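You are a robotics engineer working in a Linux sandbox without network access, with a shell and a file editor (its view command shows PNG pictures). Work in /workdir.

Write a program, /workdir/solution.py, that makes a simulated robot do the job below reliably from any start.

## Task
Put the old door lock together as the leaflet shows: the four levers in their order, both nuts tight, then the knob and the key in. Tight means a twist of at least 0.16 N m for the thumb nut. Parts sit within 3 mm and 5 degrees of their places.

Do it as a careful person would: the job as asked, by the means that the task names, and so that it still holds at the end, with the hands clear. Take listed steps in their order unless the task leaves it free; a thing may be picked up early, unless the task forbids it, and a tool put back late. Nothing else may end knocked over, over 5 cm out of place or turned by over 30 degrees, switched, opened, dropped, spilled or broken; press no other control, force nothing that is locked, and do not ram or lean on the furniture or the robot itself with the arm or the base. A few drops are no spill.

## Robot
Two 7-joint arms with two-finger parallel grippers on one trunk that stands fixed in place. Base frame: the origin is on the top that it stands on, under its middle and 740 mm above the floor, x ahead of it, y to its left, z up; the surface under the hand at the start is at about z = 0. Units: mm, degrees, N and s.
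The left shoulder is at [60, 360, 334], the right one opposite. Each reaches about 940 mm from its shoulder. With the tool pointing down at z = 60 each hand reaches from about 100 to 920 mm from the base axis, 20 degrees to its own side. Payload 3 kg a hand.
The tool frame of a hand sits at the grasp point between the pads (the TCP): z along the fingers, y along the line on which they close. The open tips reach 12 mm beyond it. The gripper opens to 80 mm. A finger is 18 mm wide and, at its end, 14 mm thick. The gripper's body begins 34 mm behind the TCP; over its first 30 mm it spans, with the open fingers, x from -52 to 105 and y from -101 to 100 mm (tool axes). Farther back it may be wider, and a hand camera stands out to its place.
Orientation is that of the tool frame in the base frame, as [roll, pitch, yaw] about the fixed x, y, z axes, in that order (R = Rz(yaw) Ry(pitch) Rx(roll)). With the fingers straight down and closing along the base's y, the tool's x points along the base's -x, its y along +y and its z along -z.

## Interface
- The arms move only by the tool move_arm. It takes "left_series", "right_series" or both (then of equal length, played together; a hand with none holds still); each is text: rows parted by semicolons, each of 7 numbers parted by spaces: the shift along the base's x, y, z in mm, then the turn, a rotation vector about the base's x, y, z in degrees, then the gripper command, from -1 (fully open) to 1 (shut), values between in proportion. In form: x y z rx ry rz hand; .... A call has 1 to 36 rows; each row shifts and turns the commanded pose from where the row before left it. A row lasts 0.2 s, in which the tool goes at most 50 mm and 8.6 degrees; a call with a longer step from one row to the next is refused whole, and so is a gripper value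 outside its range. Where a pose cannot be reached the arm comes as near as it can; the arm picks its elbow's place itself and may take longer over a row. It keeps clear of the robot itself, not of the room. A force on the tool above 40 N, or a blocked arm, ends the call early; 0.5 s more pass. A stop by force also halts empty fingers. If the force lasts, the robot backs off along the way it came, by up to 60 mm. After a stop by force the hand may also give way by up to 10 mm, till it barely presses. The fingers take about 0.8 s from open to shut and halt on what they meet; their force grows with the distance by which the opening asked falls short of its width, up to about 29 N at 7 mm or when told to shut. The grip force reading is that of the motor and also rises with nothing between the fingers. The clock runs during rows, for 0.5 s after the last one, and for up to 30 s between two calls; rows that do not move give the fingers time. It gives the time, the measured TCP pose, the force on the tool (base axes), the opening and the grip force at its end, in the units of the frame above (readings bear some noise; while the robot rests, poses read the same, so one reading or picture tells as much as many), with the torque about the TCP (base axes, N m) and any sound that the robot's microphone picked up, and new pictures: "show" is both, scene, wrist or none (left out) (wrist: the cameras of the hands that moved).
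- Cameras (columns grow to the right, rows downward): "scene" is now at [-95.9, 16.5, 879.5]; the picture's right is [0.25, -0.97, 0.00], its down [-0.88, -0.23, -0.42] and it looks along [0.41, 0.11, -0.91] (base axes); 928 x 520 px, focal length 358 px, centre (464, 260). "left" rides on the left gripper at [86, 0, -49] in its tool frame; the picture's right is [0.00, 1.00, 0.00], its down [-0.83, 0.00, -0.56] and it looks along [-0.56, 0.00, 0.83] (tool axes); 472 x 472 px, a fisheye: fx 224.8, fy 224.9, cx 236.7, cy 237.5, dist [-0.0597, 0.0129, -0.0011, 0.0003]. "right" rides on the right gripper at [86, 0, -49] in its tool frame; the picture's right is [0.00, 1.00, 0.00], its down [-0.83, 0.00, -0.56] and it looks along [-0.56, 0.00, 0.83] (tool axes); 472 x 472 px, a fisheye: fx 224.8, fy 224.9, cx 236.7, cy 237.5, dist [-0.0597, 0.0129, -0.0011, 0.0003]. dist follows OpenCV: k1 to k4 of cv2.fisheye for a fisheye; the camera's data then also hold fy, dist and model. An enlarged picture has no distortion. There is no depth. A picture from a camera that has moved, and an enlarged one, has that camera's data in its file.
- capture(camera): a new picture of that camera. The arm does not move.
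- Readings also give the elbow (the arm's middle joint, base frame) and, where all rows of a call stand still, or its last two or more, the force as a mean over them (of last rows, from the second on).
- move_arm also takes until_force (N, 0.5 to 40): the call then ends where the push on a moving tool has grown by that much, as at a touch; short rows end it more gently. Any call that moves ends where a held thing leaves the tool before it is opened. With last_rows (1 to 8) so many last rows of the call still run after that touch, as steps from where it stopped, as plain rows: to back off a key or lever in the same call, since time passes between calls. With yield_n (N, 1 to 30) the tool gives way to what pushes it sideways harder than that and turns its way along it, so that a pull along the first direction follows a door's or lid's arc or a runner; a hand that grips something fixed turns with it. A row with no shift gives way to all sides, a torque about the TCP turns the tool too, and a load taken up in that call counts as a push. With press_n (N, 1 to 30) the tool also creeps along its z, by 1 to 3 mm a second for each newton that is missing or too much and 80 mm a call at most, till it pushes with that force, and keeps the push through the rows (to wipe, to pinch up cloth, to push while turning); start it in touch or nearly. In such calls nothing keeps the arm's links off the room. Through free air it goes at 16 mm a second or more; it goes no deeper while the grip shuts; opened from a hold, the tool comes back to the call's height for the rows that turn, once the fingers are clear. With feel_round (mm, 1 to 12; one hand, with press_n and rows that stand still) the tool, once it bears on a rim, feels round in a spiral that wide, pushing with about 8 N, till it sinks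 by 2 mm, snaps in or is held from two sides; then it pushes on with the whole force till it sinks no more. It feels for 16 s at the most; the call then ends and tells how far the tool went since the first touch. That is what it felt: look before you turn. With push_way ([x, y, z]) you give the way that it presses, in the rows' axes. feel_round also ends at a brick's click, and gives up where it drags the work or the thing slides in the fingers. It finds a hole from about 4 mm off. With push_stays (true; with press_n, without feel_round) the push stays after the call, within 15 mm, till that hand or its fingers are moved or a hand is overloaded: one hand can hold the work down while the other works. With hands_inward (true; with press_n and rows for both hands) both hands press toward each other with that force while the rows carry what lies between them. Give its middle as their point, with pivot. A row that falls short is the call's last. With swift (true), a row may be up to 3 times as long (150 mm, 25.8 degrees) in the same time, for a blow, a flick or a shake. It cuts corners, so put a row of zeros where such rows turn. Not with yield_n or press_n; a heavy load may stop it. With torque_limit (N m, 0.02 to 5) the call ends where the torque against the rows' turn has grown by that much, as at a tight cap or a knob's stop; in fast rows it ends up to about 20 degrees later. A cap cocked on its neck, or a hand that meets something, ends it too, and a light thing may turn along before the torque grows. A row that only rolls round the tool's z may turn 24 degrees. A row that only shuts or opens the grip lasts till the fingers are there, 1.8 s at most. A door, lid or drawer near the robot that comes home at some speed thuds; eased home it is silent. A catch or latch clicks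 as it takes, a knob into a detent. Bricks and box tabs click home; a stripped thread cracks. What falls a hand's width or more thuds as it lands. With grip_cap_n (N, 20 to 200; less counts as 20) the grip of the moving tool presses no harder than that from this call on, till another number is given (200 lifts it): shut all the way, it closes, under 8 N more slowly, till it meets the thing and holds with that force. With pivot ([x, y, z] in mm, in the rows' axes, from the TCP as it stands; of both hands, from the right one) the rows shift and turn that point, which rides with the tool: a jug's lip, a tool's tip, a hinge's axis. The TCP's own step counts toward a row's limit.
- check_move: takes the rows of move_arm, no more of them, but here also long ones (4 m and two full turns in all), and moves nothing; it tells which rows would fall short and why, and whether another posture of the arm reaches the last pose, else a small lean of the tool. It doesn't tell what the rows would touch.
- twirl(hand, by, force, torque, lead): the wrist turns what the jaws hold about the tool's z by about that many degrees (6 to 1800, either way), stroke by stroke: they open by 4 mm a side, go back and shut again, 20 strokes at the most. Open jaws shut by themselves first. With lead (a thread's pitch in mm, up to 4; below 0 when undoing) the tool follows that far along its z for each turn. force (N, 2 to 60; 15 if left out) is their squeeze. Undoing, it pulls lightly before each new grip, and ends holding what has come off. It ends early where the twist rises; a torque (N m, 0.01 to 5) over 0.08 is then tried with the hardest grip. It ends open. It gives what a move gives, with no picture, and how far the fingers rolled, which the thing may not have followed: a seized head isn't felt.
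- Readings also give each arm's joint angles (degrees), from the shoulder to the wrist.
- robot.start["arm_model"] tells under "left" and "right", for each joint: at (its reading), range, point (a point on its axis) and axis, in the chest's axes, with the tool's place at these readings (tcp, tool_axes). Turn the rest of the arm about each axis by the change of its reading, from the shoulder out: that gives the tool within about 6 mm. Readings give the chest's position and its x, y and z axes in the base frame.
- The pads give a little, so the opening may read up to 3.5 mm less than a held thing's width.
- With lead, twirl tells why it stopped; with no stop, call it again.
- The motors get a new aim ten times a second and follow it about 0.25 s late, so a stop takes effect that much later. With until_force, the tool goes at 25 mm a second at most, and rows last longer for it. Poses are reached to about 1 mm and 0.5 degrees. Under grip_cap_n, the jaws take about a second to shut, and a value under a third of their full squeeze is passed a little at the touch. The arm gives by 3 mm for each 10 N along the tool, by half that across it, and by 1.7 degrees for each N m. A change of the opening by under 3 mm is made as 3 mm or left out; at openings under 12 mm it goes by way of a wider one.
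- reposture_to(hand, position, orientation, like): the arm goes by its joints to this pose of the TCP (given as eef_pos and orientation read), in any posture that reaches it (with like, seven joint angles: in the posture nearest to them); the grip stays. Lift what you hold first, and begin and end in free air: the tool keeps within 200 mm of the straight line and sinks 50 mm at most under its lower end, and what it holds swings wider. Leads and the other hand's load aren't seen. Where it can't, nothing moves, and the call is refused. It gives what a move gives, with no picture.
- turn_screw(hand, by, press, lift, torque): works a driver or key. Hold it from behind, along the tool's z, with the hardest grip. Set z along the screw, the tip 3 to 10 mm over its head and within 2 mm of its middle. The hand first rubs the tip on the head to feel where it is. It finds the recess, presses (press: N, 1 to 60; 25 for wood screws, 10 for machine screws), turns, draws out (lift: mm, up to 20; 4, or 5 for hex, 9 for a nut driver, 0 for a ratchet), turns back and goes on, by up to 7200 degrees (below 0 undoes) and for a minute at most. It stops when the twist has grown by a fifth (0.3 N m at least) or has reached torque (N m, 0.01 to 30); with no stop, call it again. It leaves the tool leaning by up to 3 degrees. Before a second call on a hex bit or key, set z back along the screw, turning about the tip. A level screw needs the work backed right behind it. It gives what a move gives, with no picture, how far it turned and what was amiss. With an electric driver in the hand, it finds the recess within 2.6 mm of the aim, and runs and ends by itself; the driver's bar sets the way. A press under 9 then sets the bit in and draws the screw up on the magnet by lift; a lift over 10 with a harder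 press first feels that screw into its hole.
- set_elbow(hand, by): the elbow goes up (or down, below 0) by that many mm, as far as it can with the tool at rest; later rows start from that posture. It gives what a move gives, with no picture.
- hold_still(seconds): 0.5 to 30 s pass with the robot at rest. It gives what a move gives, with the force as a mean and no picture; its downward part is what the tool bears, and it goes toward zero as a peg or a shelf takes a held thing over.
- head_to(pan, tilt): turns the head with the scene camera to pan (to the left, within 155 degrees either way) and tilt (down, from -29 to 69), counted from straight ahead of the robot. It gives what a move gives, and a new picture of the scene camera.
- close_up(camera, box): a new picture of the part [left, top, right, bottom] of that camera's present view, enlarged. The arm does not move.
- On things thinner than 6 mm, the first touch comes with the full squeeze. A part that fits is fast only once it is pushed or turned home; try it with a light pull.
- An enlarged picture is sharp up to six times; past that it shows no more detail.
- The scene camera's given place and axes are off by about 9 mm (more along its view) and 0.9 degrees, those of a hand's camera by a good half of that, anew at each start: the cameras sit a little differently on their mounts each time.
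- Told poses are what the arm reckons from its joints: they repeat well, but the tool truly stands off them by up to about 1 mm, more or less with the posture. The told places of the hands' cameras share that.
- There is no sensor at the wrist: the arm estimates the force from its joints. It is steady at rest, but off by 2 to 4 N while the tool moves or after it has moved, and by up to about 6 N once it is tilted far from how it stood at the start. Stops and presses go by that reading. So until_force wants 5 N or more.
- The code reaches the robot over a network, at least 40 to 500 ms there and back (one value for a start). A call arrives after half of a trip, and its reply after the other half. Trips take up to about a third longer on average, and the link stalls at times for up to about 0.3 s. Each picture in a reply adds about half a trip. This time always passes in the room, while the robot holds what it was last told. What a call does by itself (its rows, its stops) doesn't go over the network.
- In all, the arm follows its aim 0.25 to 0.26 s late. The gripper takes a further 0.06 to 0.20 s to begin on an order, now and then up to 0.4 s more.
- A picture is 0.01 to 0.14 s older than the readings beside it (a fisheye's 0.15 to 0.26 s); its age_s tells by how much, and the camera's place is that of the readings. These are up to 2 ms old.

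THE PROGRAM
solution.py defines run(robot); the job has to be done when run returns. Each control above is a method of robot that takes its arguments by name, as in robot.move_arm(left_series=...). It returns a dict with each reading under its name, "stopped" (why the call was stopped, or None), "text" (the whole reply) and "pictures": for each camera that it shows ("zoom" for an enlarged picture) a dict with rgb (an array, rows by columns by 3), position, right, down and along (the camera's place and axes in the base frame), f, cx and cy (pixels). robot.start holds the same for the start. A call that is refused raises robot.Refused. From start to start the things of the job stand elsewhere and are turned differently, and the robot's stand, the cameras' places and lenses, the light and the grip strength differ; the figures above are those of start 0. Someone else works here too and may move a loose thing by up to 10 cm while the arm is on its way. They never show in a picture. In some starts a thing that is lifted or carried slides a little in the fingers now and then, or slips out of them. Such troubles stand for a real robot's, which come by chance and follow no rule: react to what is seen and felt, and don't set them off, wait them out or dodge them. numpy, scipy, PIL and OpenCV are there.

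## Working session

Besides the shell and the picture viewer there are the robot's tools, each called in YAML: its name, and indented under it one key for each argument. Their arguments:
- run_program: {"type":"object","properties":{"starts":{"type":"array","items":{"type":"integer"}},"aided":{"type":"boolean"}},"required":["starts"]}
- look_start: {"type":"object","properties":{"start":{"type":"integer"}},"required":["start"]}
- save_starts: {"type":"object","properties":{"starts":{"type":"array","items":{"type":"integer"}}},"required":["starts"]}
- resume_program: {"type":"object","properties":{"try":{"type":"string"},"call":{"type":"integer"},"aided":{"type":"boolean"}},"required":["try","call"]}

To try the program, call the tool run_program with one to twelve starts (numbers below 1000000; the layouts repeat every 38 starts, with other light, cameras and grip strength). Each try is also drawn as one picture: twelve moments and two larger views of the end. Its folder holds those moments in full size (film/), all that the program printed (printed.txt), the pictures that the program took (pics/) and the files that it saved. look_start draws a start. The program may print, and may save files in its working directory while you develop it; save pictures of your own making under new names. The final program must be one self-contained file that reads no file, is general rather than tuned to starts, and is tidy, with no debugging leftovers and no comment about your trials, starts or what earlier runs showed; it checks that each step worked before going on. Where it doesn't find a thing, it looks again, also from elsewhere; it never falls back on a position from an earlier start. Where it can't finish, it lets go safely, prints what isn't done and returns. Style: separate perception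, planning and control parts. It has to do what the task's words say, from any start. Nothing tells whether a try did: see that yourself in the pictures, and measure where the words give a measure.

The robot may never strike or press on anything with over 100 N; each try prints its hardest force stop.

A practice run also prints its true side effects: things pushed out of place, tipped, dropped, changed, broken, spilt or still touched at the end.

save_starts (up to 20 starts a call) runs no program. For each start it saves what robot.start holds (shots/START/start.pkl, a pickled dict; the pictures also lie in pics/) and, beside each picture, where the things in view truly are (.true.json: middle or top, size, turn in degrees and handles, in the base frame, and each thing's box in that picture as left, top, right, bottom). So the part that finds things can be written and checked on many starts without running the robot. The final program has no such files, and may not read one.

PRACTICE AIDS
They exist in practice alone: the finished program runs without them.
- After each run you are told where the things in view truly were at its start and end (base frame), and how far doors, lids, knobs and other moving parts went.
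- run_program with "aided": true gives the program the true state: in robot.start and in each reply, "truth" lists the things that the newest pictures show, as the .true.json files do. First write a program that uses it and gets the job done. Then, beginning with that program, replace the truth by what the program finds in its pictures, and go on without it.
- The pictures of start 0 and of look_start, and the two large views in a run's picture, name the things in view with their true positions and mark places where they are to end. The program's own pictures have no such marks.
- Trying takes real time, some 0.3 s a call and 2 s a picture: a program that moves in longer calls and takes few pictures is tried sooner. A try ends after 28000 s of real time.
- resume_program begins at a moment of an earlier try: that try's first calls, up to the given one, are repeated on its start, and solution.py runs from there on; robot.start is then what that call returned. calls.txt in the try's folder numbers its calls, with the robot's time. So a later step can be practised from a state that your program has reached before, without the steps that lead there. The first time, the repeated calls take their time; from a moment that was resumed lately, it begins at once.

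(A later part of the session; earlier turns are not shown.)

```bash
cd /workdir; cat src/d_see.py
```

```text
# ---------------------------------------------------------------------------------------------
# Perception
# ---------------------------------------------------------------------------------------------

def camera_pose(picture):
    pose = shift(*picture['position'])
    axes = np.column_stack([picture['right'], picture['down'], picture['along']])
    pose[:3, :3] = Rotation.from_matrix(axes).as_matrix()
    return pose


class Camera:
    """A hand's fisheye camera, with the correction that its told place needs."""
    WIDEST = 1.25

    def __init__(self, hand, picture, tool):
        self.hand = hand
        self.told = inverse(tool) @ camera_pose(picture)
        self.correction = np.eye(4)
        self.matrix = np.array([[picture['f'], 0, picture['cx']], [0, picture['fy'], picture['cy']], [0, 0, 1.0]])
        self.bend = np.array(picture['dist'], float)

    @property
    def mount(self):
        return self.told @ self.correction

    def box(self, tool, points, margin):
        """The part of the fisheye picture whose enlargement shows the points and a margin round them."""
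        seen = carry(inverse(tool @ self.mount), points)
        depth = np.maximum(seen[:, 2:], 20)
        low, high = ((seen[:, :2] - margin) / depth).min(0), ((seen[:, :2] + margin) / depth).max(0)
        low, high = np.clip([low, high], -self.WIDEST, self.WIDEST)
        half = max((high - low).max() / 2, 0.16)
        middle = np.clip((low + high) / 2, half - self.WIDEST, self.WIDEST - half)
        wanted = np.concatenate([middle - half, middle + half])

        def miss(box):
            corners = cv2.fisheye.undistortPoints(rectangle(*box[[0, 2, 1, 3]])[None], self.matrix, self.bend)[0]
            return np.concatenate([corners.min(0), corners.max(0)]) - wanted

        first = cv2.fisheye.distortPoints(wanted.reshape(1, 2, 2), self.matrix, self.bend).ravel()
        return [int(round(value)) for value in least_squares(miss, first).x]


def soft_step(values, start, end):
    return np.clip((values - start) / (end - start), 0, 1)


def tints(rgb, blur):
    """How bright, how yellow and how ruddy each pixel is."""
    red, green, blue = np.moveaxis(np.log(cv2.GaussianBlur(rgb.astype(np.float32), (0, 0), blur) + 4), -1, 0)
    return green, green - blue, red - green - 0.3 * (green - blue)


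def likeness(rgb):
    """For each material, how much each pixel looks like it, from 0 to 255."""
    bright, yellow, ruddy = tints(rgb, 0.7)
    grey, golden, copper = 1 - soft_step(yellow, 0.17, 0.3), soft_step(yellow, 0.48, 0.68), soft_step(ruddy, 0.22, 0.35)
    wood = (1 - grey) * (1 - golden) * (1 - copper)
    light = bright - np.median(bright[wood > 0.5] if np.mean(wood > 0.5) > 0.05 else bright)
    maps = {'brass': golden * (1 - copper), 'copper': copper, 'wood': wood, 'paper': grey,
            'steel': grey * soft_step(light, -0.75, -0.45), 'white': grey * soft_step(light, -0.45, -0.15),
            'black': grey * soft_step(light, -0.3, -0.6), 'hole': soft_step(light, -0.6, -1.0),
            'iron': soft_step(yellow, 0.22, 0.08) * soft_step(light, 0.1, -0.2),
            'mirror': np.maximum(grey, 0.6 * wood) * soft_step(light, -1.0, -0.7)}
    return {material: (255 * alike).astype(np.uint8) for material, alike in maps.items()}


class View:
    """An enlarged picture, with the pose and the opening of the gripper that took it."""
    DIRECTIONS = 8

    def __init__(self, picture, camera, tool, opening):
        self.camera, self.tool, self.blinds = camera, tool, [(gripper_shape(round(opening)), tool)]
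        self.told = camera_pose(picture)
        self.focal = picture['f']
        self.centre = np.array([picture['cx'], picture['cy']]) - 0.5
        self.rgb = np.asarray(picture['rgb'])
        self.size = np.array(self.rgb.shape[1::-1])
        self.lab = cv2.GaussianBlur(cv2.cvtColor(self.rgb.astype(np.float32) / 255, cv2.COLOR_RGB2Lab), (0, 0), 0.8)
        self.faint = 0.6 + np.median(norm(np.diff(self.lab, axis=0)))
        self._spread_edges = {}

    @property
    def pose(self):
        return self.told @ self.camera.correction

    @property
    def eye(self):
        return self.pose[:3, 3]

    def project(self, points):
        """The pixels of points and their depths."""
        seen = carry(inverse(self.pose), points)
        depth = np.maximum(seen[..., 2], 1.0)
        return self.centre + self.focal * seen[..., :2] / depth[..., None], depth

    def inside(self, pixels):
        return np.all((pixels > 3) & (pixels < self.size - 4), -1)

    def shows(self, points, others):
        """Which points lie in the picture, hidden neither by the gripper nor by other things."""
        shown = self.inside(self.project(points)[0])
        for shape, pose in self.blinds + [(thing.shape, thing.pose) for thing in others]:
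            local, eye = carry(inverse(pose), points), carry(inverse(pose), self.eye)
            near = shown & (norm(np.cross(unit(local - eye), shape.middle - eye)) < shape.radius)
            if near.any():
                shown[near] = ~shape.hides(local[near], eye)
        return shown

    def open_pixels(self, others):
        """An image that is 255 where the picture shows the table's plane and nothing hides it."""
        pixels = lattice(np.arange(self.size[1] // 4), np.arange(self.size[0] // 4))[:, ::-1] * 4 + 1.5
        rays = raised((pixels - self.centre) / self.focal, 1) @ self.pose[:3, :3].T
        shown = self.shows(self.eye - rays * self.eye[2] / np.minimum(rays[:, 2:], -0.05), others)
        return cv2.resize(255 * shown.astype(np.uint8).reshape(self.size[::-1] // 4), tuple(self.size))

    def look_up(self, image, pixels, *layers):
        column, row = np.moveaxis(np.clip(np.round(pixels), 0, self.size - 1).astype(int), -1, 0)
        return image[(*layers, row, column)] / 255

    def colours(self):
        return likeness(self.rgb)

    def edges(self):
        """For each direction, how clearly an edge runs that way through each pixel."""
        down, right = np.gradient(self.lab, axis=(0, 1))
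        difference, product = np.sum(right ** 2 - down ** 2, -1), np.sum(right * down, -1)
        power = np.hypot(difference, 2 * product)
        along = np.arctan2(2 * product, difference) / 2 + np.pi / 2
        clear = 255 * power / (power + (1.6 * self.faint) ** 2)
        return [(clear * np.cos(along - k * np.pi / self.DIRECTIONS) ** 16).astype(np.uint8)
                for k in range(self.DIRECTIONS)]

    def edges_within(self, spread):
        if spread not in self._spread_edges:
            disc = cv2.getStructuringElement(cv2.MORPH_ELLIPSE, (2 * spread + 1,) * 2)
            self._spread_edges[spread] = np.array([cv2.blur(cv2.dilate(layer, disc), (spread | 1,) * 2)
                                                   for layer in self.edges])
        return self._spread_edges[spread]


Edges = namedtuple('Edges', 'points normals offsets weights shares pixel')


def shown_edges(view, shape, pose, others):
    seen, _ = shape.edges_seen(carry(inverse(pose), view.eye))
    return seen[view.shows(carry(pose, shape.points[seen]), others)]


def find_edges(view, shape, pose, seen, reach):
    """For the shape's edge points, how far along their normals (base frame) the picture's edges lie."""
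    points, tangents = carry(pose, shape.points[seen]), shape.tangents[seen] @ pose[:3, :3].T
    pixels, depth = view.project(points)
    normals = np.cross(unit(points - view.eye), tangents)
    shares, normals = shape.shares[seen] * norm(normals), unit(normals)
    along = unit(view.project(points + 0.1 * tangents)[0] - pixels)
    across = along[:, ::-1] * [-1, 1]
    scale = np.sum((view.project(points + 0.1 * normals)[0] - pixels) * across, 1) / 0.1
    scale = np.where(np.abs(scale) < 1e-3, 1e-3, scale)
    width = max(reach * np.median(np.abs(scale)), 2.0)
    steps = np.arange(-np.ceil(width) - 1.5, np.ceil(width) + 1.6, 0.5)
    profile = 0
    for aside in (-2, 0, 2):
        grid = ((pixels + aside * along)[:, None] + steps[:, None] * across[:, None]).astype(np.float32)
        profile += cv2.remap(view.lab, grid[..., 0], grid[..., 1], cv2.INTER_LINEAR,
                             borderMode=cv2.BORDER_REPLICATE) / 3
    slope, steps = norm(profile[:, 2:] - profile[:, :-2]), steps[2:-2]
    before, here, after = slope[:, :-2], slope[:, 1:-1], slope[:, 2:]
    appeal = (here > before) * (here >= after) * here / (here + 2 * view.faint) * np.exp(-(steps / width) ** 2)
    best = np.arange(len(seen)), appeal.argmax(1)
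    before, here, after, found = before[best], here[best], after[best], appeal[best] > 0
    offsets = steps[best[1]] + found * 0.25 * (before - after) / np.minimum(before - 2 * here + after, -1e-6)
    weights = found * here ** 2 / (here ** 2 + view.faint ** 2)
    return Edges(points, normals, offsets / scale, weights, shares, np.median(depth) / view.focal)


def fit(shape, pose, views, others, slack, reach, frame=None):
    """The pose near the given one in which the shape's edges lie on those of the views.

    slack tells how far it may have shifted along and turned about the axes of a frame (if none is
    given, those of the base at the shape's middle); reach is how far off its edges may lie."""
    if frame is None:
        frame = shift(*carry(pose, shape.middle))
    start, step = inverse(frame) @ pose, np.zeros(6)
    reaches = [*np.geomspace(max(reach, 0.6), 0.6, 3 + int(2 * np.log(1 + reach))), 0.5]
    for count, reach in enumerate(reaches):
        if count % 3 == 0:
            sights = [(view, shown_edges(view, shape, pose, others)) for view in views]
        moved = frame @ nudged(np.eye(4), step)
        stiffness = np.diag(1 / np.square(slack))
        pull = -stiffness @ step
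        for view, seen in sights:
            if len(seen) > 5:
                edges = find_edges(view, shape, pose, seen, reach)
                doubt = 0.1 + 0.3 * edges.pixel
                weights = edges.weights * edges.shares / (1 + (edges.offsets / (0.3 * reach + doubt / 2)) ** 2) ** 2
                weights *= min(1, 60 / edges.shares.sum()) / doubt ** 2
                torque = np.radians(np.cross(edges.points - moved[:3, 3], edges.normals))
                rates = np.hstack([edges.normals @ frame[:3, :3], torque @ frame[:3, :3]])
                stiffness += rates.T @ (rates * weights[:, None])
                pull += rates.T @ (edges.offsets * weights)
        step += np.linalg.solve(stiffness, pull)
        pose = frame @ nudged(np.eye(4), step) @ start
    return pose


def merit(edges, colours):
    return edges * (0.25 + 0.75 * colours)


def support(shape, pose, view, others):
    """How well a view bears out a pose, from 0 to 1, and which share of the shape it shows."""
    eye = carry(inverse(pose), view.eye)
    seen, skin = shown_edges(view, shape, pose, others), shape.skin_seen(eye)
    if len(seen) < 8 or not len(skin):
        return 0.0, 0.0
    edges = find_edges(view, shape, pose, seen, 0.6)
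    close = np.exp(-(edges.offsets / (0.3 + edges.pixel)) ** 2)
    points = carry(pose, shape.skin[skin])
    shown = view.shows(points, others)
    pixels, materials = view.project(points[shown])[0], shape.skin_materials[skin][shown]
    colours = sum(view.look_up(view.colours[material], pixels[materials == material]).sum()
                  for material in set(materials))
    return merit(np.average(edges.weights * close, weights=edges.shares), colours / max(shown.sum(), 1)), shown.mean()


@functools.lru_cache(maxsize=4096)
def samples_seen(shape, offset):
    """48 edge points and a few points on the faces that show from an eye so far off the shape's middle."""
    eye = shape.middle + offset
    seen, _ = shape.edges_seen(eye)
    lengths = np.cumsum(shape.shares[seen] * norm(np.cross(unit(shape.points[seen] - eye), shape.tangents[seen])))
    return seen[np.searchsorted(lengths, (np.arange(48) + 0.5) / 48 * lengths[-1])], thinned(shape.skin_seen(eye), 32)


def rough_ratings(shape, poses, view, blur):
    """A quick rating of many poses, which forgives `blur` mm."""
    middles = carry(poses, shape.middle)
    pixels, depth = view.project(middles)
    ratings = np.zeros((len(poses), 2))
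    within = np.flatnonzero(view.inside(pixels))
    if not len(within):
        return ratings[:, 0]
    maps = view.edges_within(max(1, round(blur * view.focal / np.median(depth[within]))))
    eyes = np.einsum('nji,nj->ni', poses[within, :3, :3], view.eye - middles[within])
    aspects = np.round(3 * unit(eyes)).astype(int) @ [1, 8, 64]
    grain = 2 ** np.round(np.log2(np.median(depth[within]) / 4))
    for aspect in np.unique(aspects):
        group = within[aspects == aspect]
        seen, skin = samples_seen(shape, tuple(np.round(eyes[aspects == aspect].mean(0) / grain) * grain))
        points = np.concatenate([shape.points[seen], shape.points[seen] + shape.tangents[seen], shape.skin[skin]])
        on_edge, ahead, on_skin = np.split(view.project(carry(poses[group], points))[0], [48, 96], axis=1)
        run = ahead - on_edge
        layers = np.round(np.arctan2(run[..., 1], run[..., 0]) / np.pi * view.DIRECTIONS).astype(int) % view.DIRECTIONS
        ratings[group, 0] = np.where(view.inside(on_edge), view.look_up(maps, on_edge, layers), 0.3).mean(1)
        for material in set(shape.skin_materials[skin]):
            spots = on_skin[:, shape.skin_materials[skin] == material]
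            alike = np.where(view.inside(spots), view.look_up(view.colours[material], spots), 0.5)
            ratings[group, 1] += alike.sum(1) / len(skin)
    return merit(*ratings.T)


def belief(shape, pose, views, others):
    """How well the views from the two best places bear out a pose; one that shows little of it counts less."""
    scores = {}
    for view in views:
        score, shown = support(shape, pose, view, others)
        if shown > 0.25:
            place = tuple(np.round(view.tool[:3, 3]))
            scores[place] = max(scores.get(place, 0), score * soft_step(shown, -0.2, 0.6))
    return np.mean(sorted(scores.values())[-2:]) if scores else 0.0


def sunk_into(shape, pose, others):
    """Whether a shape in this pose would be deep in the table or in other things."""
    points = carry(pose, thinned(shape.skin - 1.2 * shape.skin_normals, 60))
    inside = points[:, 2] < -4
    for thing in others:
        inside |= thing.shape.distance(carry(inverse(thing.pose), points)) < -0.5
    return inside.mean() > 0.2


def lattice(*axes):
    return np.stack(np.meshgrid(*axes, indexing='ij'), -1).reshape(-1, len(axes))


def variants(pose, frame, steps):
    """The pose after each of some steps (shift and turn) that are given in a frame."""
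    moves = np.tile(np.eye(4), (len(steps), 1, 1))
    moves[:, :3, :3] = Rotation.from_rotvec(np.radians(steps[:, 3:])).as_matrix()
    moves[:, :3, 3] = steps[:, :3]
    return frame @ moves @ inverse(frame) @ pose


def distinct(shape, poses, ratings, count, apart):
    """The best rated poses, leaving out those that lie close to a better one."""
    order = np.argsort(-ratings)[:3000]
    marks = carry(poses[order], thinned(shape.corners, 8))
    chosen, left = [], np.arange(len(order))
    while len(left) and len(chosen) < count:
        chosen.append(order[left[0]])
        left = left[norm(marks[left] - marks[left[0]]).max(1) > apart]
    return chosen


def telling_points(shape, rest):
    """A few points on top of a lying shape whose colours set it off from wood, the most telling first."""
    skin = shape.skin_seen(carry(inverse(rest), 1000 * Z))
    skin = skin[shape.skin_materials[skin] != 'wood']
    if not len(skin):
        return []
    points, materials = carry(rest, shape.skin[skin]), shape.skin_materials[skin]
    main = 'brass' if np.mean(materials == 'brass') > 0.2 else max(set(materials), key=list(materials).count)
    chosen = [np.argmin(norm(points - points[materials == main].mean(0)) + 1000 * (materials != main))]
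    middles = 0.85 * points + 0.15 * points.mean(0)
    while len(chosen) < 7:
        chosen.append(norm(points[:, None] - points[chosen]).min(1).argmax())
    chosen[1:] = [norm(points - middles[k]).argmin() for k in chosen[1:]]
    return [(points[k], materials[k]) for k in chosen]


def guesses(kind, view, others, area, rests, step):
    """Poses within an area (x0, x1, y0, y1) in which the view shows the kind's colours."""
    cells = lattice(np.arange(*area[:2], step), np.arange(*area[2:], step), [0])
    angles = np.linspace(0, kind.period, int(np.radians(kind.period) * kind.shape.radius / step) + 1, endpoint=False)
    turns = np.array([yaw(angle) for angle in angles])
    found, likelihoods = [], []
    for rest in rests:
        rest = shift(z=kind.height) @ rest
        marks = telling_points(kind.shape, rest) or [(carry(rest, kind.shape.middle), 'wood')]
        anchor, material = marks[0]
        pixels = view.project(cells + anchor * Z)[0]
        spots = cells[view.inside(pixels) & (view.look_up(view.colours[material], pixels) > 0.65)]
        spots = spots[view.shows(spots + (anchor[2] + 2) * Z, others)]
        turned = turns if np.allclose(rest[2, 2], 1) else np.concatenate(
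            [yaw(angle) @ turns for angle in range(0, 360, kind.period)])
        turned = turned @ shift(*-anchor[:2]) @ rest
        likely = np.zeros((len(spots), len(turned)))
        for point, material in marks:
            pixels = view.project(spots[:, None] + carry(turned @ inverse(rest), point))[0]
            likely += np.where(view.inside(pixels), view.look_up(view.colours[material], pixels), 0.5) / len(marks)
        spot, turn = np.nonzero(likely > 0.5)
        best = np.argsort(-likely[spot, turn])[:40000]
        poses = turned[turn[best]]
        poses[:, :3, 3] += spots[spot[best]]
        found.append(poses)
        likelihoods.append(likely[spot[best], turn[best]])
    return np.concatenate(found)[np.argsort(-np.concatenate(likelihoods))[:40000]]


def polished(kind, pose, view, views, others, step):
    """The poses that a guess from one view leads to, when it is made to fit that view and then all views."""
    shape = kind.shape
    fine = np.linspace(-0.8, 0.8, 5) * step
    poses = variants(pose, shift(*carry(pose, shape.middle)),
                     lattice(fine, fine, [0], [0], [0], np.degrees(fine / shape.radius)))
    pose = poses[rough_ratings(shape, poses, view, step / 3).argmax()]
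    if kind.loose:
        sight = unit(view.eye - carry(pose, shape.middle))
        poses = np.array([shift(*sight * by) @ pose for by in np.arange(-20, 36, 1.5) / max(sight[2], 0.5)])
        poses = poses[carry(poses, shape.corners)[..., 2].min(1) > -3]
        pose = poses[sum(rough_ratings(shape, poses, other, step / 3) for other in views).argmax()]
    poses = [pose]
    if kind.leans:
        frame = shift(*carry(pose, shape.middle)) @ yaw(heading(pose))
        tilted = np.concatenate([shift(*sight * by) @ variants(pose, frame, lattice(
            [0], [0], [0], range(-30, 31, 10), range(-20, 21, 4), [0])) for by in range(-12, 13, 3)])
        poses.append(tilted[sum(rough_ratings(shape, tilted, other, step / 3) for other in views).argmax()])
    return [fit(shape, pose, views, others, kind.slack, step) for pose in poses]


def search(kind, views, others, area, rests, count=5):
    """The poses that a thing of this kind most likely has, as (belief, pose)."""
    step = np.clip(kind.shape.radius / 13, 2.5, 12)
    poses, ratings, sources = [], [], []
    for view in views:
        guessed = guesses(kind, view, others, area, rests, step)
        rated = rough_ratings(kind.shape, guessed, view, 0.6 * step)
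        for k in distinct(kind.shape, guessed, rated, 2 * count, 3 * step):
            if not sunk_into(kind.shape, guessed[k], others):
                poses.append(guessed[k])
                ratings.append(rated[k])
                sources.append(view)
    found = []
    for k in distinct(kind.shape, np.array(poses), np.array(ratings), count, 2 * step) if poses else ():
        near = [view for view in views
                if view is sources[k] or view.inside(view.project(carry(poses[k], kind.shape.middle))[0])]
        found += [(belief(kind.shape, pose, near, others), pose)
                  for pose in polished(kind, poses[k], sources[k], near, others, step)
                  if not sunk_into(kind.shape, pose, others)]
    return found


def best_fit(shape, pose, views, others, frame, slack, steps, blur):
    """The best of fits that start from the pose itself and from its most promising variants."""
    poses = variants(pose, frame, steps)
    ratings = sum(rough_ratings(shape, poses, view, blur) for view in views)
    starts = [(pose, 1.0, 1.04)] + [(poses[k], 1.5 * blur, 1.0) for k in distinct(shape, poses, ratings, 2, 2 * blur)]
    fits = [(fit(shape, start, views, others, slack, reach, frame), favour) for start, reach, favour in starts]
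    return max(((favour * belief(shape, pose, views, others), pose) for pose, favour in fits), key=lambda item: item[0])


def table_extent(views, others):
    """The rectangle (x0, x1, y0, y1) round the table top: where the views show the tint of the wood ahead."""
    xs, ys = np.arange(-200, 1000, 10), np.arange(-1000, 1001, 10)
    cells = lattice(xs, ys, [0])
    ahead = np.all(np.abs(cells[:, :2] - [300, 0]) < [200, 400], 1)
    alike, seen = np.zeros((2, len(cells)))
    for view in views:
        pixels, shown = view.project(cells)[0], view.shows(cells, others)
        tint = 255 * view.look_up(np.dstack(tints(view.rgb, 2)[1:]), pixels)
        sample = shown & ahead & (view.look_up(view.colours['wood'], pixels) > 0.5)
        if sample.sum() > 300:
            alike += shown & (norm(tint - np.median(tint[sample], 0)) < 0.11)
            seen += shown
    gain = ((alike - 0.25 * seen) / np.maximum(seen, 1)).reshape(len(xs), len(ys))

    def best_run(values):
        sums = np.concatenate([[0], np.cumsum(values)])
        return slice(*np.unravel_index(np.triu(sums - sums[:, None]).argmax(), (len(sums),) * 2))

    columns = best_run(gain[(xs > 100) & (xs < 500)].sum(0))
    rows = best_run(gain[:, columns].sum(1))
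    return (*xs[rows][[0, -1]], *ys[columns][[0, -1]])


def find_leaflet(views, area, others):
    """The leaflet's pose, by where paper borders on wood along its front sheet; and how clearly it does."""
    foot = [(x, 0, 0, -1) for x in np.linspace(-195, 195, 12)]
    sides = [(side * 210, up, side, 0) for side in (1, -1) for up in np.linspace(20, 130, 6)]
    border = np.array(foot + sides)
    pose, ranges = yaw(-90), [np.arange(*area[:2], 20), np.arange(*area[2:], 20), range(-40, 41, 5)]
    for gap in (16, 7, 3):
        poses = np.array([yaw(angle) @ shift(*-pose[:3, 3]) @ pose for angle in ranges[2]])
        places = pose[:3, 3] + lattice(*ranges[:2], [0])
        contrast, seen = np.zeros((2, len(places), len(poses), len(border)), np.float32)
        for view in views:
            paper, wood = view.colours['paper'], view.colours['wood']
            shown = view.open_pixels(others)
            for k, turned in enumerate(poses):
                inner, outer = (view.project(places[:, None] + carry(turned @ LEAFLET_FACE, raised(
                    border[:, :2] + side * gap * border[:, 2:], 0)))[0] for side in (-1, 1))
                both = view.look_up(shown, inner) * view.look_up(shown, outer)
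                contrast[:, k] += both * view.look_up(paper, inner) * view.look_up(wood, outer)
                seen[:, k] += both
        ratings = (contrast / (seen + 0.3)).mean(-1)
        place, turn = np.unravel_index(ratings.argmax(), ratings.shape)
        pose = shift(*places[place]) @ poses[turn]
        ranges = [np.linspace(-1.5, 1.5, 9) * gap] * 2 + [np.linspace(-0.4, 0.4, 9) * gap]
    return min(2 * ratings.max(), 1), pose


def find_pads(view, reach):
    """Where a view shows its own hand's shut pads, in the camera's frame; or None."""
    view.blinds, span = [], np.linspace(-reach, reach, 9)
    score, pose = best_fit(SHUT_PADS, view.tool, [view], [], view.tool, (3, 3, 3, 0.3, 0.3, 0.3),
                           lattice(span, span, span, [0], [0], [0]), 0.8)
    log('pads', score, step_between(np.eye(4), inverse(view.tool) @ pose))  #dev
    return carry(inverse(view.pose), pose[:3, 3]) if score > 0.4 else None


def calibrate(cameras, sightings, pose, pads):
    """Corrects the cameras' mounts so that their sightings (view, pose) of a level thing agree,
    and so that each sees its hand's pads where they are."""
    relative = [(view, inverse(view.pose) @ seen) for view, seen in sightings]

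    def unpack(values):
        thing, *mounts = values.reshape(-1, 6)
        return nudged(pose, thing), {camera: nudged(np.eye(4), mount) for camera, mount in zip(cameras, mounts)}

    def misfit(values):
        thing, corrections = unpack(values)
        misses = [step_between(thing, view.told @ corrections[view.camera] @ seen) / [0.6, 0.6, 0.6, 0.3, 0.3, 0.2]
                  for view, seen in relative]
        misses += [carry(camera.told @ corrections[camera], seen) / [0.5, 0.08, 0.5]
                   for camera, seen in zip(cameras, pads) if seen is not None]
        slack = [30, 30, 0.3, 0.1, 0.1, 5] + [6, 6, 6, 0.7, 0.7, 0.7] * len(cameras)
        return np.concatenate([*misses, values / slack])

    pose, corrections = unpack(least_squares(misfit, np.zeros(6 + 6 * len(cameras)), loss='soft_l1').x)
    for camera, correction in corrections.items():
        camera.correction = correction
    return pose
```

```bash
cd /workdir; cat src/d2_scene.py src/f_ctl.py
```

```text
SURE, SEEN, LIKELY = 0.7, 0.5, 0.35
LEVERS = (('brass', -20), ('steel', -18), ('copper', -16), ('black', -14))


def area_round(point, reach):
    return point[0] - reach, point[0] + reach, point[1] - reach, point[1] + reach


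def best_of(found):
    return max(found, key=lambda item: item[0], default=(0.0, None))


class Scene:
    """The things on the table, in the order in which they are looked for, and where they are."""

    def __init__(self, shoulders):
        nut = nut_kind()
        kinds = {'robot': trunk_kind(shoulders), 'leaflet': leaflet_kind(), 'case': case_kind(), 'jig': jig_kind(),
                 'cover': cover_kind(), 'knob': knob_kind(), 'dead bolt': dead_bolt_kind(), 'latch': latch_kind(),
                 **{f'{material} lever': lever_kind(material, gate) for material, gate in LEVERS},
                 'board': board_kind(), 'follower': follower_kind(), 'first nut': nut, 'second nut': nut,
                 'key block': key_block_kind(), 'key': key_kind()}
        self.things = {name: Thing(name, kind) for name, kind in kinds.items()}
        self['robot'].pose = np.eye(4)
        self.lock = [self['case'], self['jig']]
        self.socket = socket_shape()
        self.table = None
        self.cluttered = np.zeros((0, 3))

    def __getitem__(self, name):
        return self.things[name]

    def others(self, *without):
        return [thing for thing in self.things.values() if thing.pose is not None and thing not in without]

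    def missing(self):
        return [thing for thing in self.things.values() if thing.pose is None]

    @property
    def ceiling(self):
        """The height under which a hand may meet something that is not known."""
        return max([70] + [thing.shape.corners[:, 2].max() + 20 for thing in self.missing()])

    def put(self, thing, pose):
        """Notes where a thing is; all that belongs to the lock goes with any of its parts."""
        if thing in self.lock:
            for part in set(self.lock) - {thing}:
                part.pose = pose if part.pose is None else pose @ inverse(thing.pose) @ part.pose
        thing.pose = pose

    def neighbours(self, thing, reach):
        """The loose things within reach of a thing, the nearest first."""
        tree = cKDTree(carry(thing.pose, thing.shape.cloud))
        gaps = {other: tree.query(carry(other.pose, thinned(other.shape.cloud, 400)))[0].min()
                for other in self.others(thing, *self.lock) if other.kind.loose}
        return sorted((other for other in gaps if gaps[other] < reach), key=gaps.get)

    def burdens(self, thing):
        """The loose things that lie on a thing."""
        def over(upper, lower):
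            above = carry(lower.pose, thinned(lower.shape.skin, 400))[:, None] + np.arange(3, 40, 2)[:, None] * Z
            return np.sum(upper.shape.distance(carry(inverse(upper.pose), above)).min(1) < 0)
        return [other for other in self.neighbours(thing, 25) if over(other, thing) > over(thing, other) + 1]

    def candidates(self, thing, views, area):
        """Poses that a thing may have according to the views, as (belief, pose): the usual ones first."""
        kind, others = thing.kind, self.others(thing, self['jig'] if thing is self['case'] else None)
        if thing is self['leaflet']:
            yield [find_leaflet(views[::max(len(views) // 4, 1)], area, others)]
            return
        if thing is self['key'] and self['key block'].pose is not None:
            steps = lattice(*[(-2, 0, 2)] * 3, [0], [0], (-10, 0, 10))
            yield [best_fit(kind.shape, stand, views, others, stand, (2, 2, 2, 2, 2, 6), steps, 1.0)
                   for stand in self['key block'].pose @ np.array([yaw(0), yaw(180)]) @ KEY_IN_BLOCK]
        yield search(kind, views, others, area, kind.rests[:1], 5)
        if len(kind.rests) > 1 or kind.leans:
            yield [(0.93 * score, pose) for score, pose in search(kind, views, others, area, kind.rests[1:] + kind.leans, 6)]

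    def refine(self, thing, views):
        """Fits a thing to close views of it, trying all ways in which it can lie there; gives the belief."""
        shape, span = thing.shape, (-6, -3, 0, 3, 6)
        found = [best_fit(shape, thing.pose, views, self.others(thing), shift(*thing.middle), thing.kind.slack,
                          lattice(span, span, span, [0], [0], span), 1.2)]
        if thing.kind.loose:
            found += itertools.chain(*self.candidates(thing, views, area_round(thing.middle, shape.radius + 20)))
        score, pose = best_of(found)
        log('refine', thing.name, score, pose, np.array(sorted(s for s, _ in found)[::-1][:6]))  #dev
        if score > SEEN:
            thing.pose = thing.kind.rested(pose) if thing.kind.loose else pose
        return score

    def track(self, thing, views, frame, slack, *rounds):
        """Fits a thing near where it is thought to be, in rounds (spans in the frame's axes, blur) that
        look ever wider till it is clearly seen. Gives the pose, or None."""
        others, found = self.others(thing, self['jig'] if thing is self['case'] else None), []
        for spans, blur in rounds:
            steps = lattice(*[np.linspace(-span, span, 5) if span else [0] for span in spans])
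            score, pose = best_fit(thing.shape, thing.pose, views, others, frame, slack, steps, blur)
            moved = norm(carry(pose, thing.shape.corners) - thing.corners).mean()
            found.append((score - 0.12 * soft_step(moved, 2, 10), pose))
            log('track', thing.name, found[-1][0], step_between(thing.pose @ shift(*thing.shape.middle), found[-1][1] @ shift(*thing.shape.middle)))  #dev
            if found[-1][0] > SURE:
                break
        score, pose = best_of(found)
        return pose if score > SEEN - 0.1 else None

    def right_way_round(self, thing, pose, views):
        """Looks for the small parts that tell how the key and the knob are turned: the bit and the spindle."""
        if thing is self['key']:
            return max((pose, pose @ yaw(180)), key=lambda pose: belief(thing.shape, pose, views, self.others(thing)))
        if thing is self['knob']:
            head = Thing('head', Kind(Shape(thing.shape.solids[1:])))
            head.pose = pose
            fits = [fit(SPINDLE, pose @ yaw(angle), views, [head], (0.7, 0.7, 0.7, 0.3, 0.3, 8), 1.0, pose)
                    for angle in range(-40, 50, 10)]
            log('spindle', np.array([(heading(inverse(pose) @ f), belief(SPINDLE, f, views, [head])) for f in fits]).T)  #dev
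            return max(fits, key=lambda pose: belief(SPINDLE, pose, views, [head]))
        return pose

    def calibrate(self, views, pad_views):
        """Corrects the cameras by views of the case from all sides and one each of its hand's shut pads."""
        case, cameras = self['case'], [view.camera for view in pad_views]
        for reach, blur in ((18, 1.8), (5, 0.8), (2.5, 0.5)):
            span = np.linspace(-reach, reach, 11)
            steps = lattice(span, span, span[2::3], [0], [0], span[4:7] / 2)
            fits = [(view, *best_fit(case.shape, case.pose, [view], [], shift(*case.middle),
                                     (6, 6, 6, 1.5, 1.5, 2), steps, blur)) for view in views]
            sightings = [(view, pose) for view, score, pose in fits if score > LIKELY + 0.1]
            if any(sum(view.camera is camera for view, _ in sightings) < 3 for camera in cameras):
                raise Trouble('the case is not seen well enough to correct the cameras')
            level = shift(*case.pose[:2, 3], JIG_HEIGHT) @ yaw(heading(case.pose))
            self.put(case, calibrate(cameras, sightings, level, [find_pads(view, reach / 2) for view in pad_views]))
        log('cal', np.array([score for _, score, _ in fits]), case.pose, *[c.correction for c in cameras])  #dev
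# ---------------------------------------------------------------------------------------------
# Control
# ---------------------------------------------------------------------------------------------

class Slip(Trouble):
    def __init__(self, thing):
        super().__init__(f'the {thing.name} slipped out of the fingers')
        thing.inspected = False


class Body:
    """The robot: its readings, moves, grippers and hand cameras."""
    TOUCH = 6.0

    def __init__(self, robot):
        self.robot, self.state = robot, robot.start
        chest = shift(*self.state['chest position'])
        chest[:3, :3] = Rotation.from_matrix(np.transpose(self.state['chest axes'])).as_matrix()
        self.arms = {hand: Arm(self.state['arm_model'][hand], chest) for hand in HANDS}
        self.cameras = {hand: Camera(hand, self.state['pictures'][hand], self.tool(hand)) for hand in HANDS}
        self.commands = dict.fromkeys(HANDS, -1.0)
        self.loads, self.gaps = {}, {}

    def tool(self, hand):
        pose = shift(*self.state[f'{hand}_eef_pos'])
        pose[:3, :3] = Rotation.from_euler('xyz', self.state[f'{hand}_orientation'], degrees=True).as_matrix()
        return pose

    def posture(self, hand):
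        return np.array(self.state[f'{hand}_joint angles'], float)

    def opening(self, hand):
        return float(self.state[f'{hand}_finger_gap'])

    def call(self, control, **arguments):
        """Calls one of the robot's controls and keeps its readings."""
        try:
            reply = getattr(self.robot, control)(**arguments)
        except self.robot.Refused as refusal:
            raise NoWay(f'{control} was refused: {refusal}') from None
        self.state = {**self.state, **reply}
        for hand, (thing, grip) in list(self.loads.items()):
            thing.pose = self.tool(hand) @ inverse(grip)
            if self.opening(hand) < self.gaps[hand] - max(2.5, 0.25 * self.gaps[hand]):
                del self.loads[hand]
                raise Slip(thing)
        return reply

    def bear(self, hand, thing):
        """Notes that a thing, as it is now, rides with a hand."""
        self.loads[hand] = thing, inverse(thing.pose) @ self.tool(hand)
        self.gaps[hand] = self.opening(hand)

    def rows(self, hand, steps, **options):
        """Plays rows of shift and turn; tells why they were stopped, if they were."""
        text = ';'.join(' '.join(f'{value:.3f}' for value in (*step, self.commands[hand])) for step in steps)
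        return self.call('move_arm', **{f'{hand}_series': text}, **options)['stopped']

    def glide(self, hand, goal, pace=30.0, **options):
        """Moves the tool straight to a pose, by `pace` mm a row; tells why it was stopped, if it was."""
        step = step_between(self.tool(hand), goal)
        count = int(np.clip(np.ceil(max(norm(step[:3]) / pace, norm(step[3:]) / 6)), 1, 36))
        return self.rows(hand, [step / count] * count, **options)

    def feel_to(self, hand, goal, pace=4.5, force=TOUCH):
        """Moves slowly to a pose; tells whether something was touched on the way."""
        return bool(self.glide(hand, goal, pace, until_force=force))

    def feel_round(self, hand, width, force):
        """Searches in a spiral for the hole or pin that a held thing bears beside, and pushes it home."""
        self.rows(hand, [np.zeros(6)] * 3, press_n=force, feel_round=width, push_way=[0, 0, -1])

    def rise(self, hand, by):
        self.glide(hand, shift(z=by) @ self.tool(hand), 15)

    def settle(self, hand, goal, point, tolerance):
        """Corrects the tool till a point that rides with it is within the tolerance of where it should be."""
        for _ in range(6):
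            tool = self.tool(hand)
            miss = carry(goal, point) - carry(tool, point)
            if norm(miss * [1, 1, 0.4]) < tolerance and turn_between(tool, goal) < 0.7:
                break
            if turn_between(tool, goal) >= 0.7:
                self.glide(hand, goal, 3)
            else:
                self.glide(hand, shift(*miss) @ tool, 3)

    def swing(self, hand, tool, posture):
        """Moves an arm by its joints; where the robot refuses that, the tool goes the same way in rows."""
        angles = Rotation.from_matrix(tool[:3, :3]).as_euler('xyz', degrees=True)
        try:
            stopped = self.call('reposture_to', hand=hand, position=tool[:3, 3].tolist(), orientation=angles.tolist(),
                                like=posture.tolist())['stopped']
        except NoWay:
            way = [self.tool(hand), *self.arms[hand].chain(np.linspace(self.posture(hand), posture, 31)[1:-1])[0], tool]
            stopped = self.rows(hand, [step_between(*pair) for pair in zip(way, way[1:])])
        if stopped or norm(self.tool(hand)[:3, 3] - tool[:3, 3]) > 8:
            raise NoWay(f'the {hand} arm did not get through')

    def set_opening(self, hand, opening):
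        command = float(np.clip(1 - 2 * opening / FULL_OPENING, -1, 1))
        if command != self.commands[hand]:
            self.commands[hand] = command
            self.rows(hand, [np.zeros(6)])

    def twirl(self, hand, by, torque, lead):
        """Turns what is between the fingers; tells whether the twist rose to the torque. The fingers end open."""
        self.loads.pop(hand, None)
        stopped = self.call('twirl', hand=hand, by=by, torque=torque, lead=lead, force=25)['stopped']
        self.commands[hand] = 1 - 2 * self.opening(hand) / FULL_OPENING
        log('twirl', by, torque, stopped, self.state.get('fingers rolled'), self.tool(hand))  #dev
        return 'torque' in (stopped or '')

    def look(self, hand, points, margin):
        """An enlarged picture of some points."""
        camera, tool = self.cameras[hand], self.tool(hand)
        reply = self.call('close_up', camera=hand, box=camera.box(tool, np.atleast_2d(points), margin))
        return View(reply['pictures']['zoom'], camera, tool, self.opening(hand))
```

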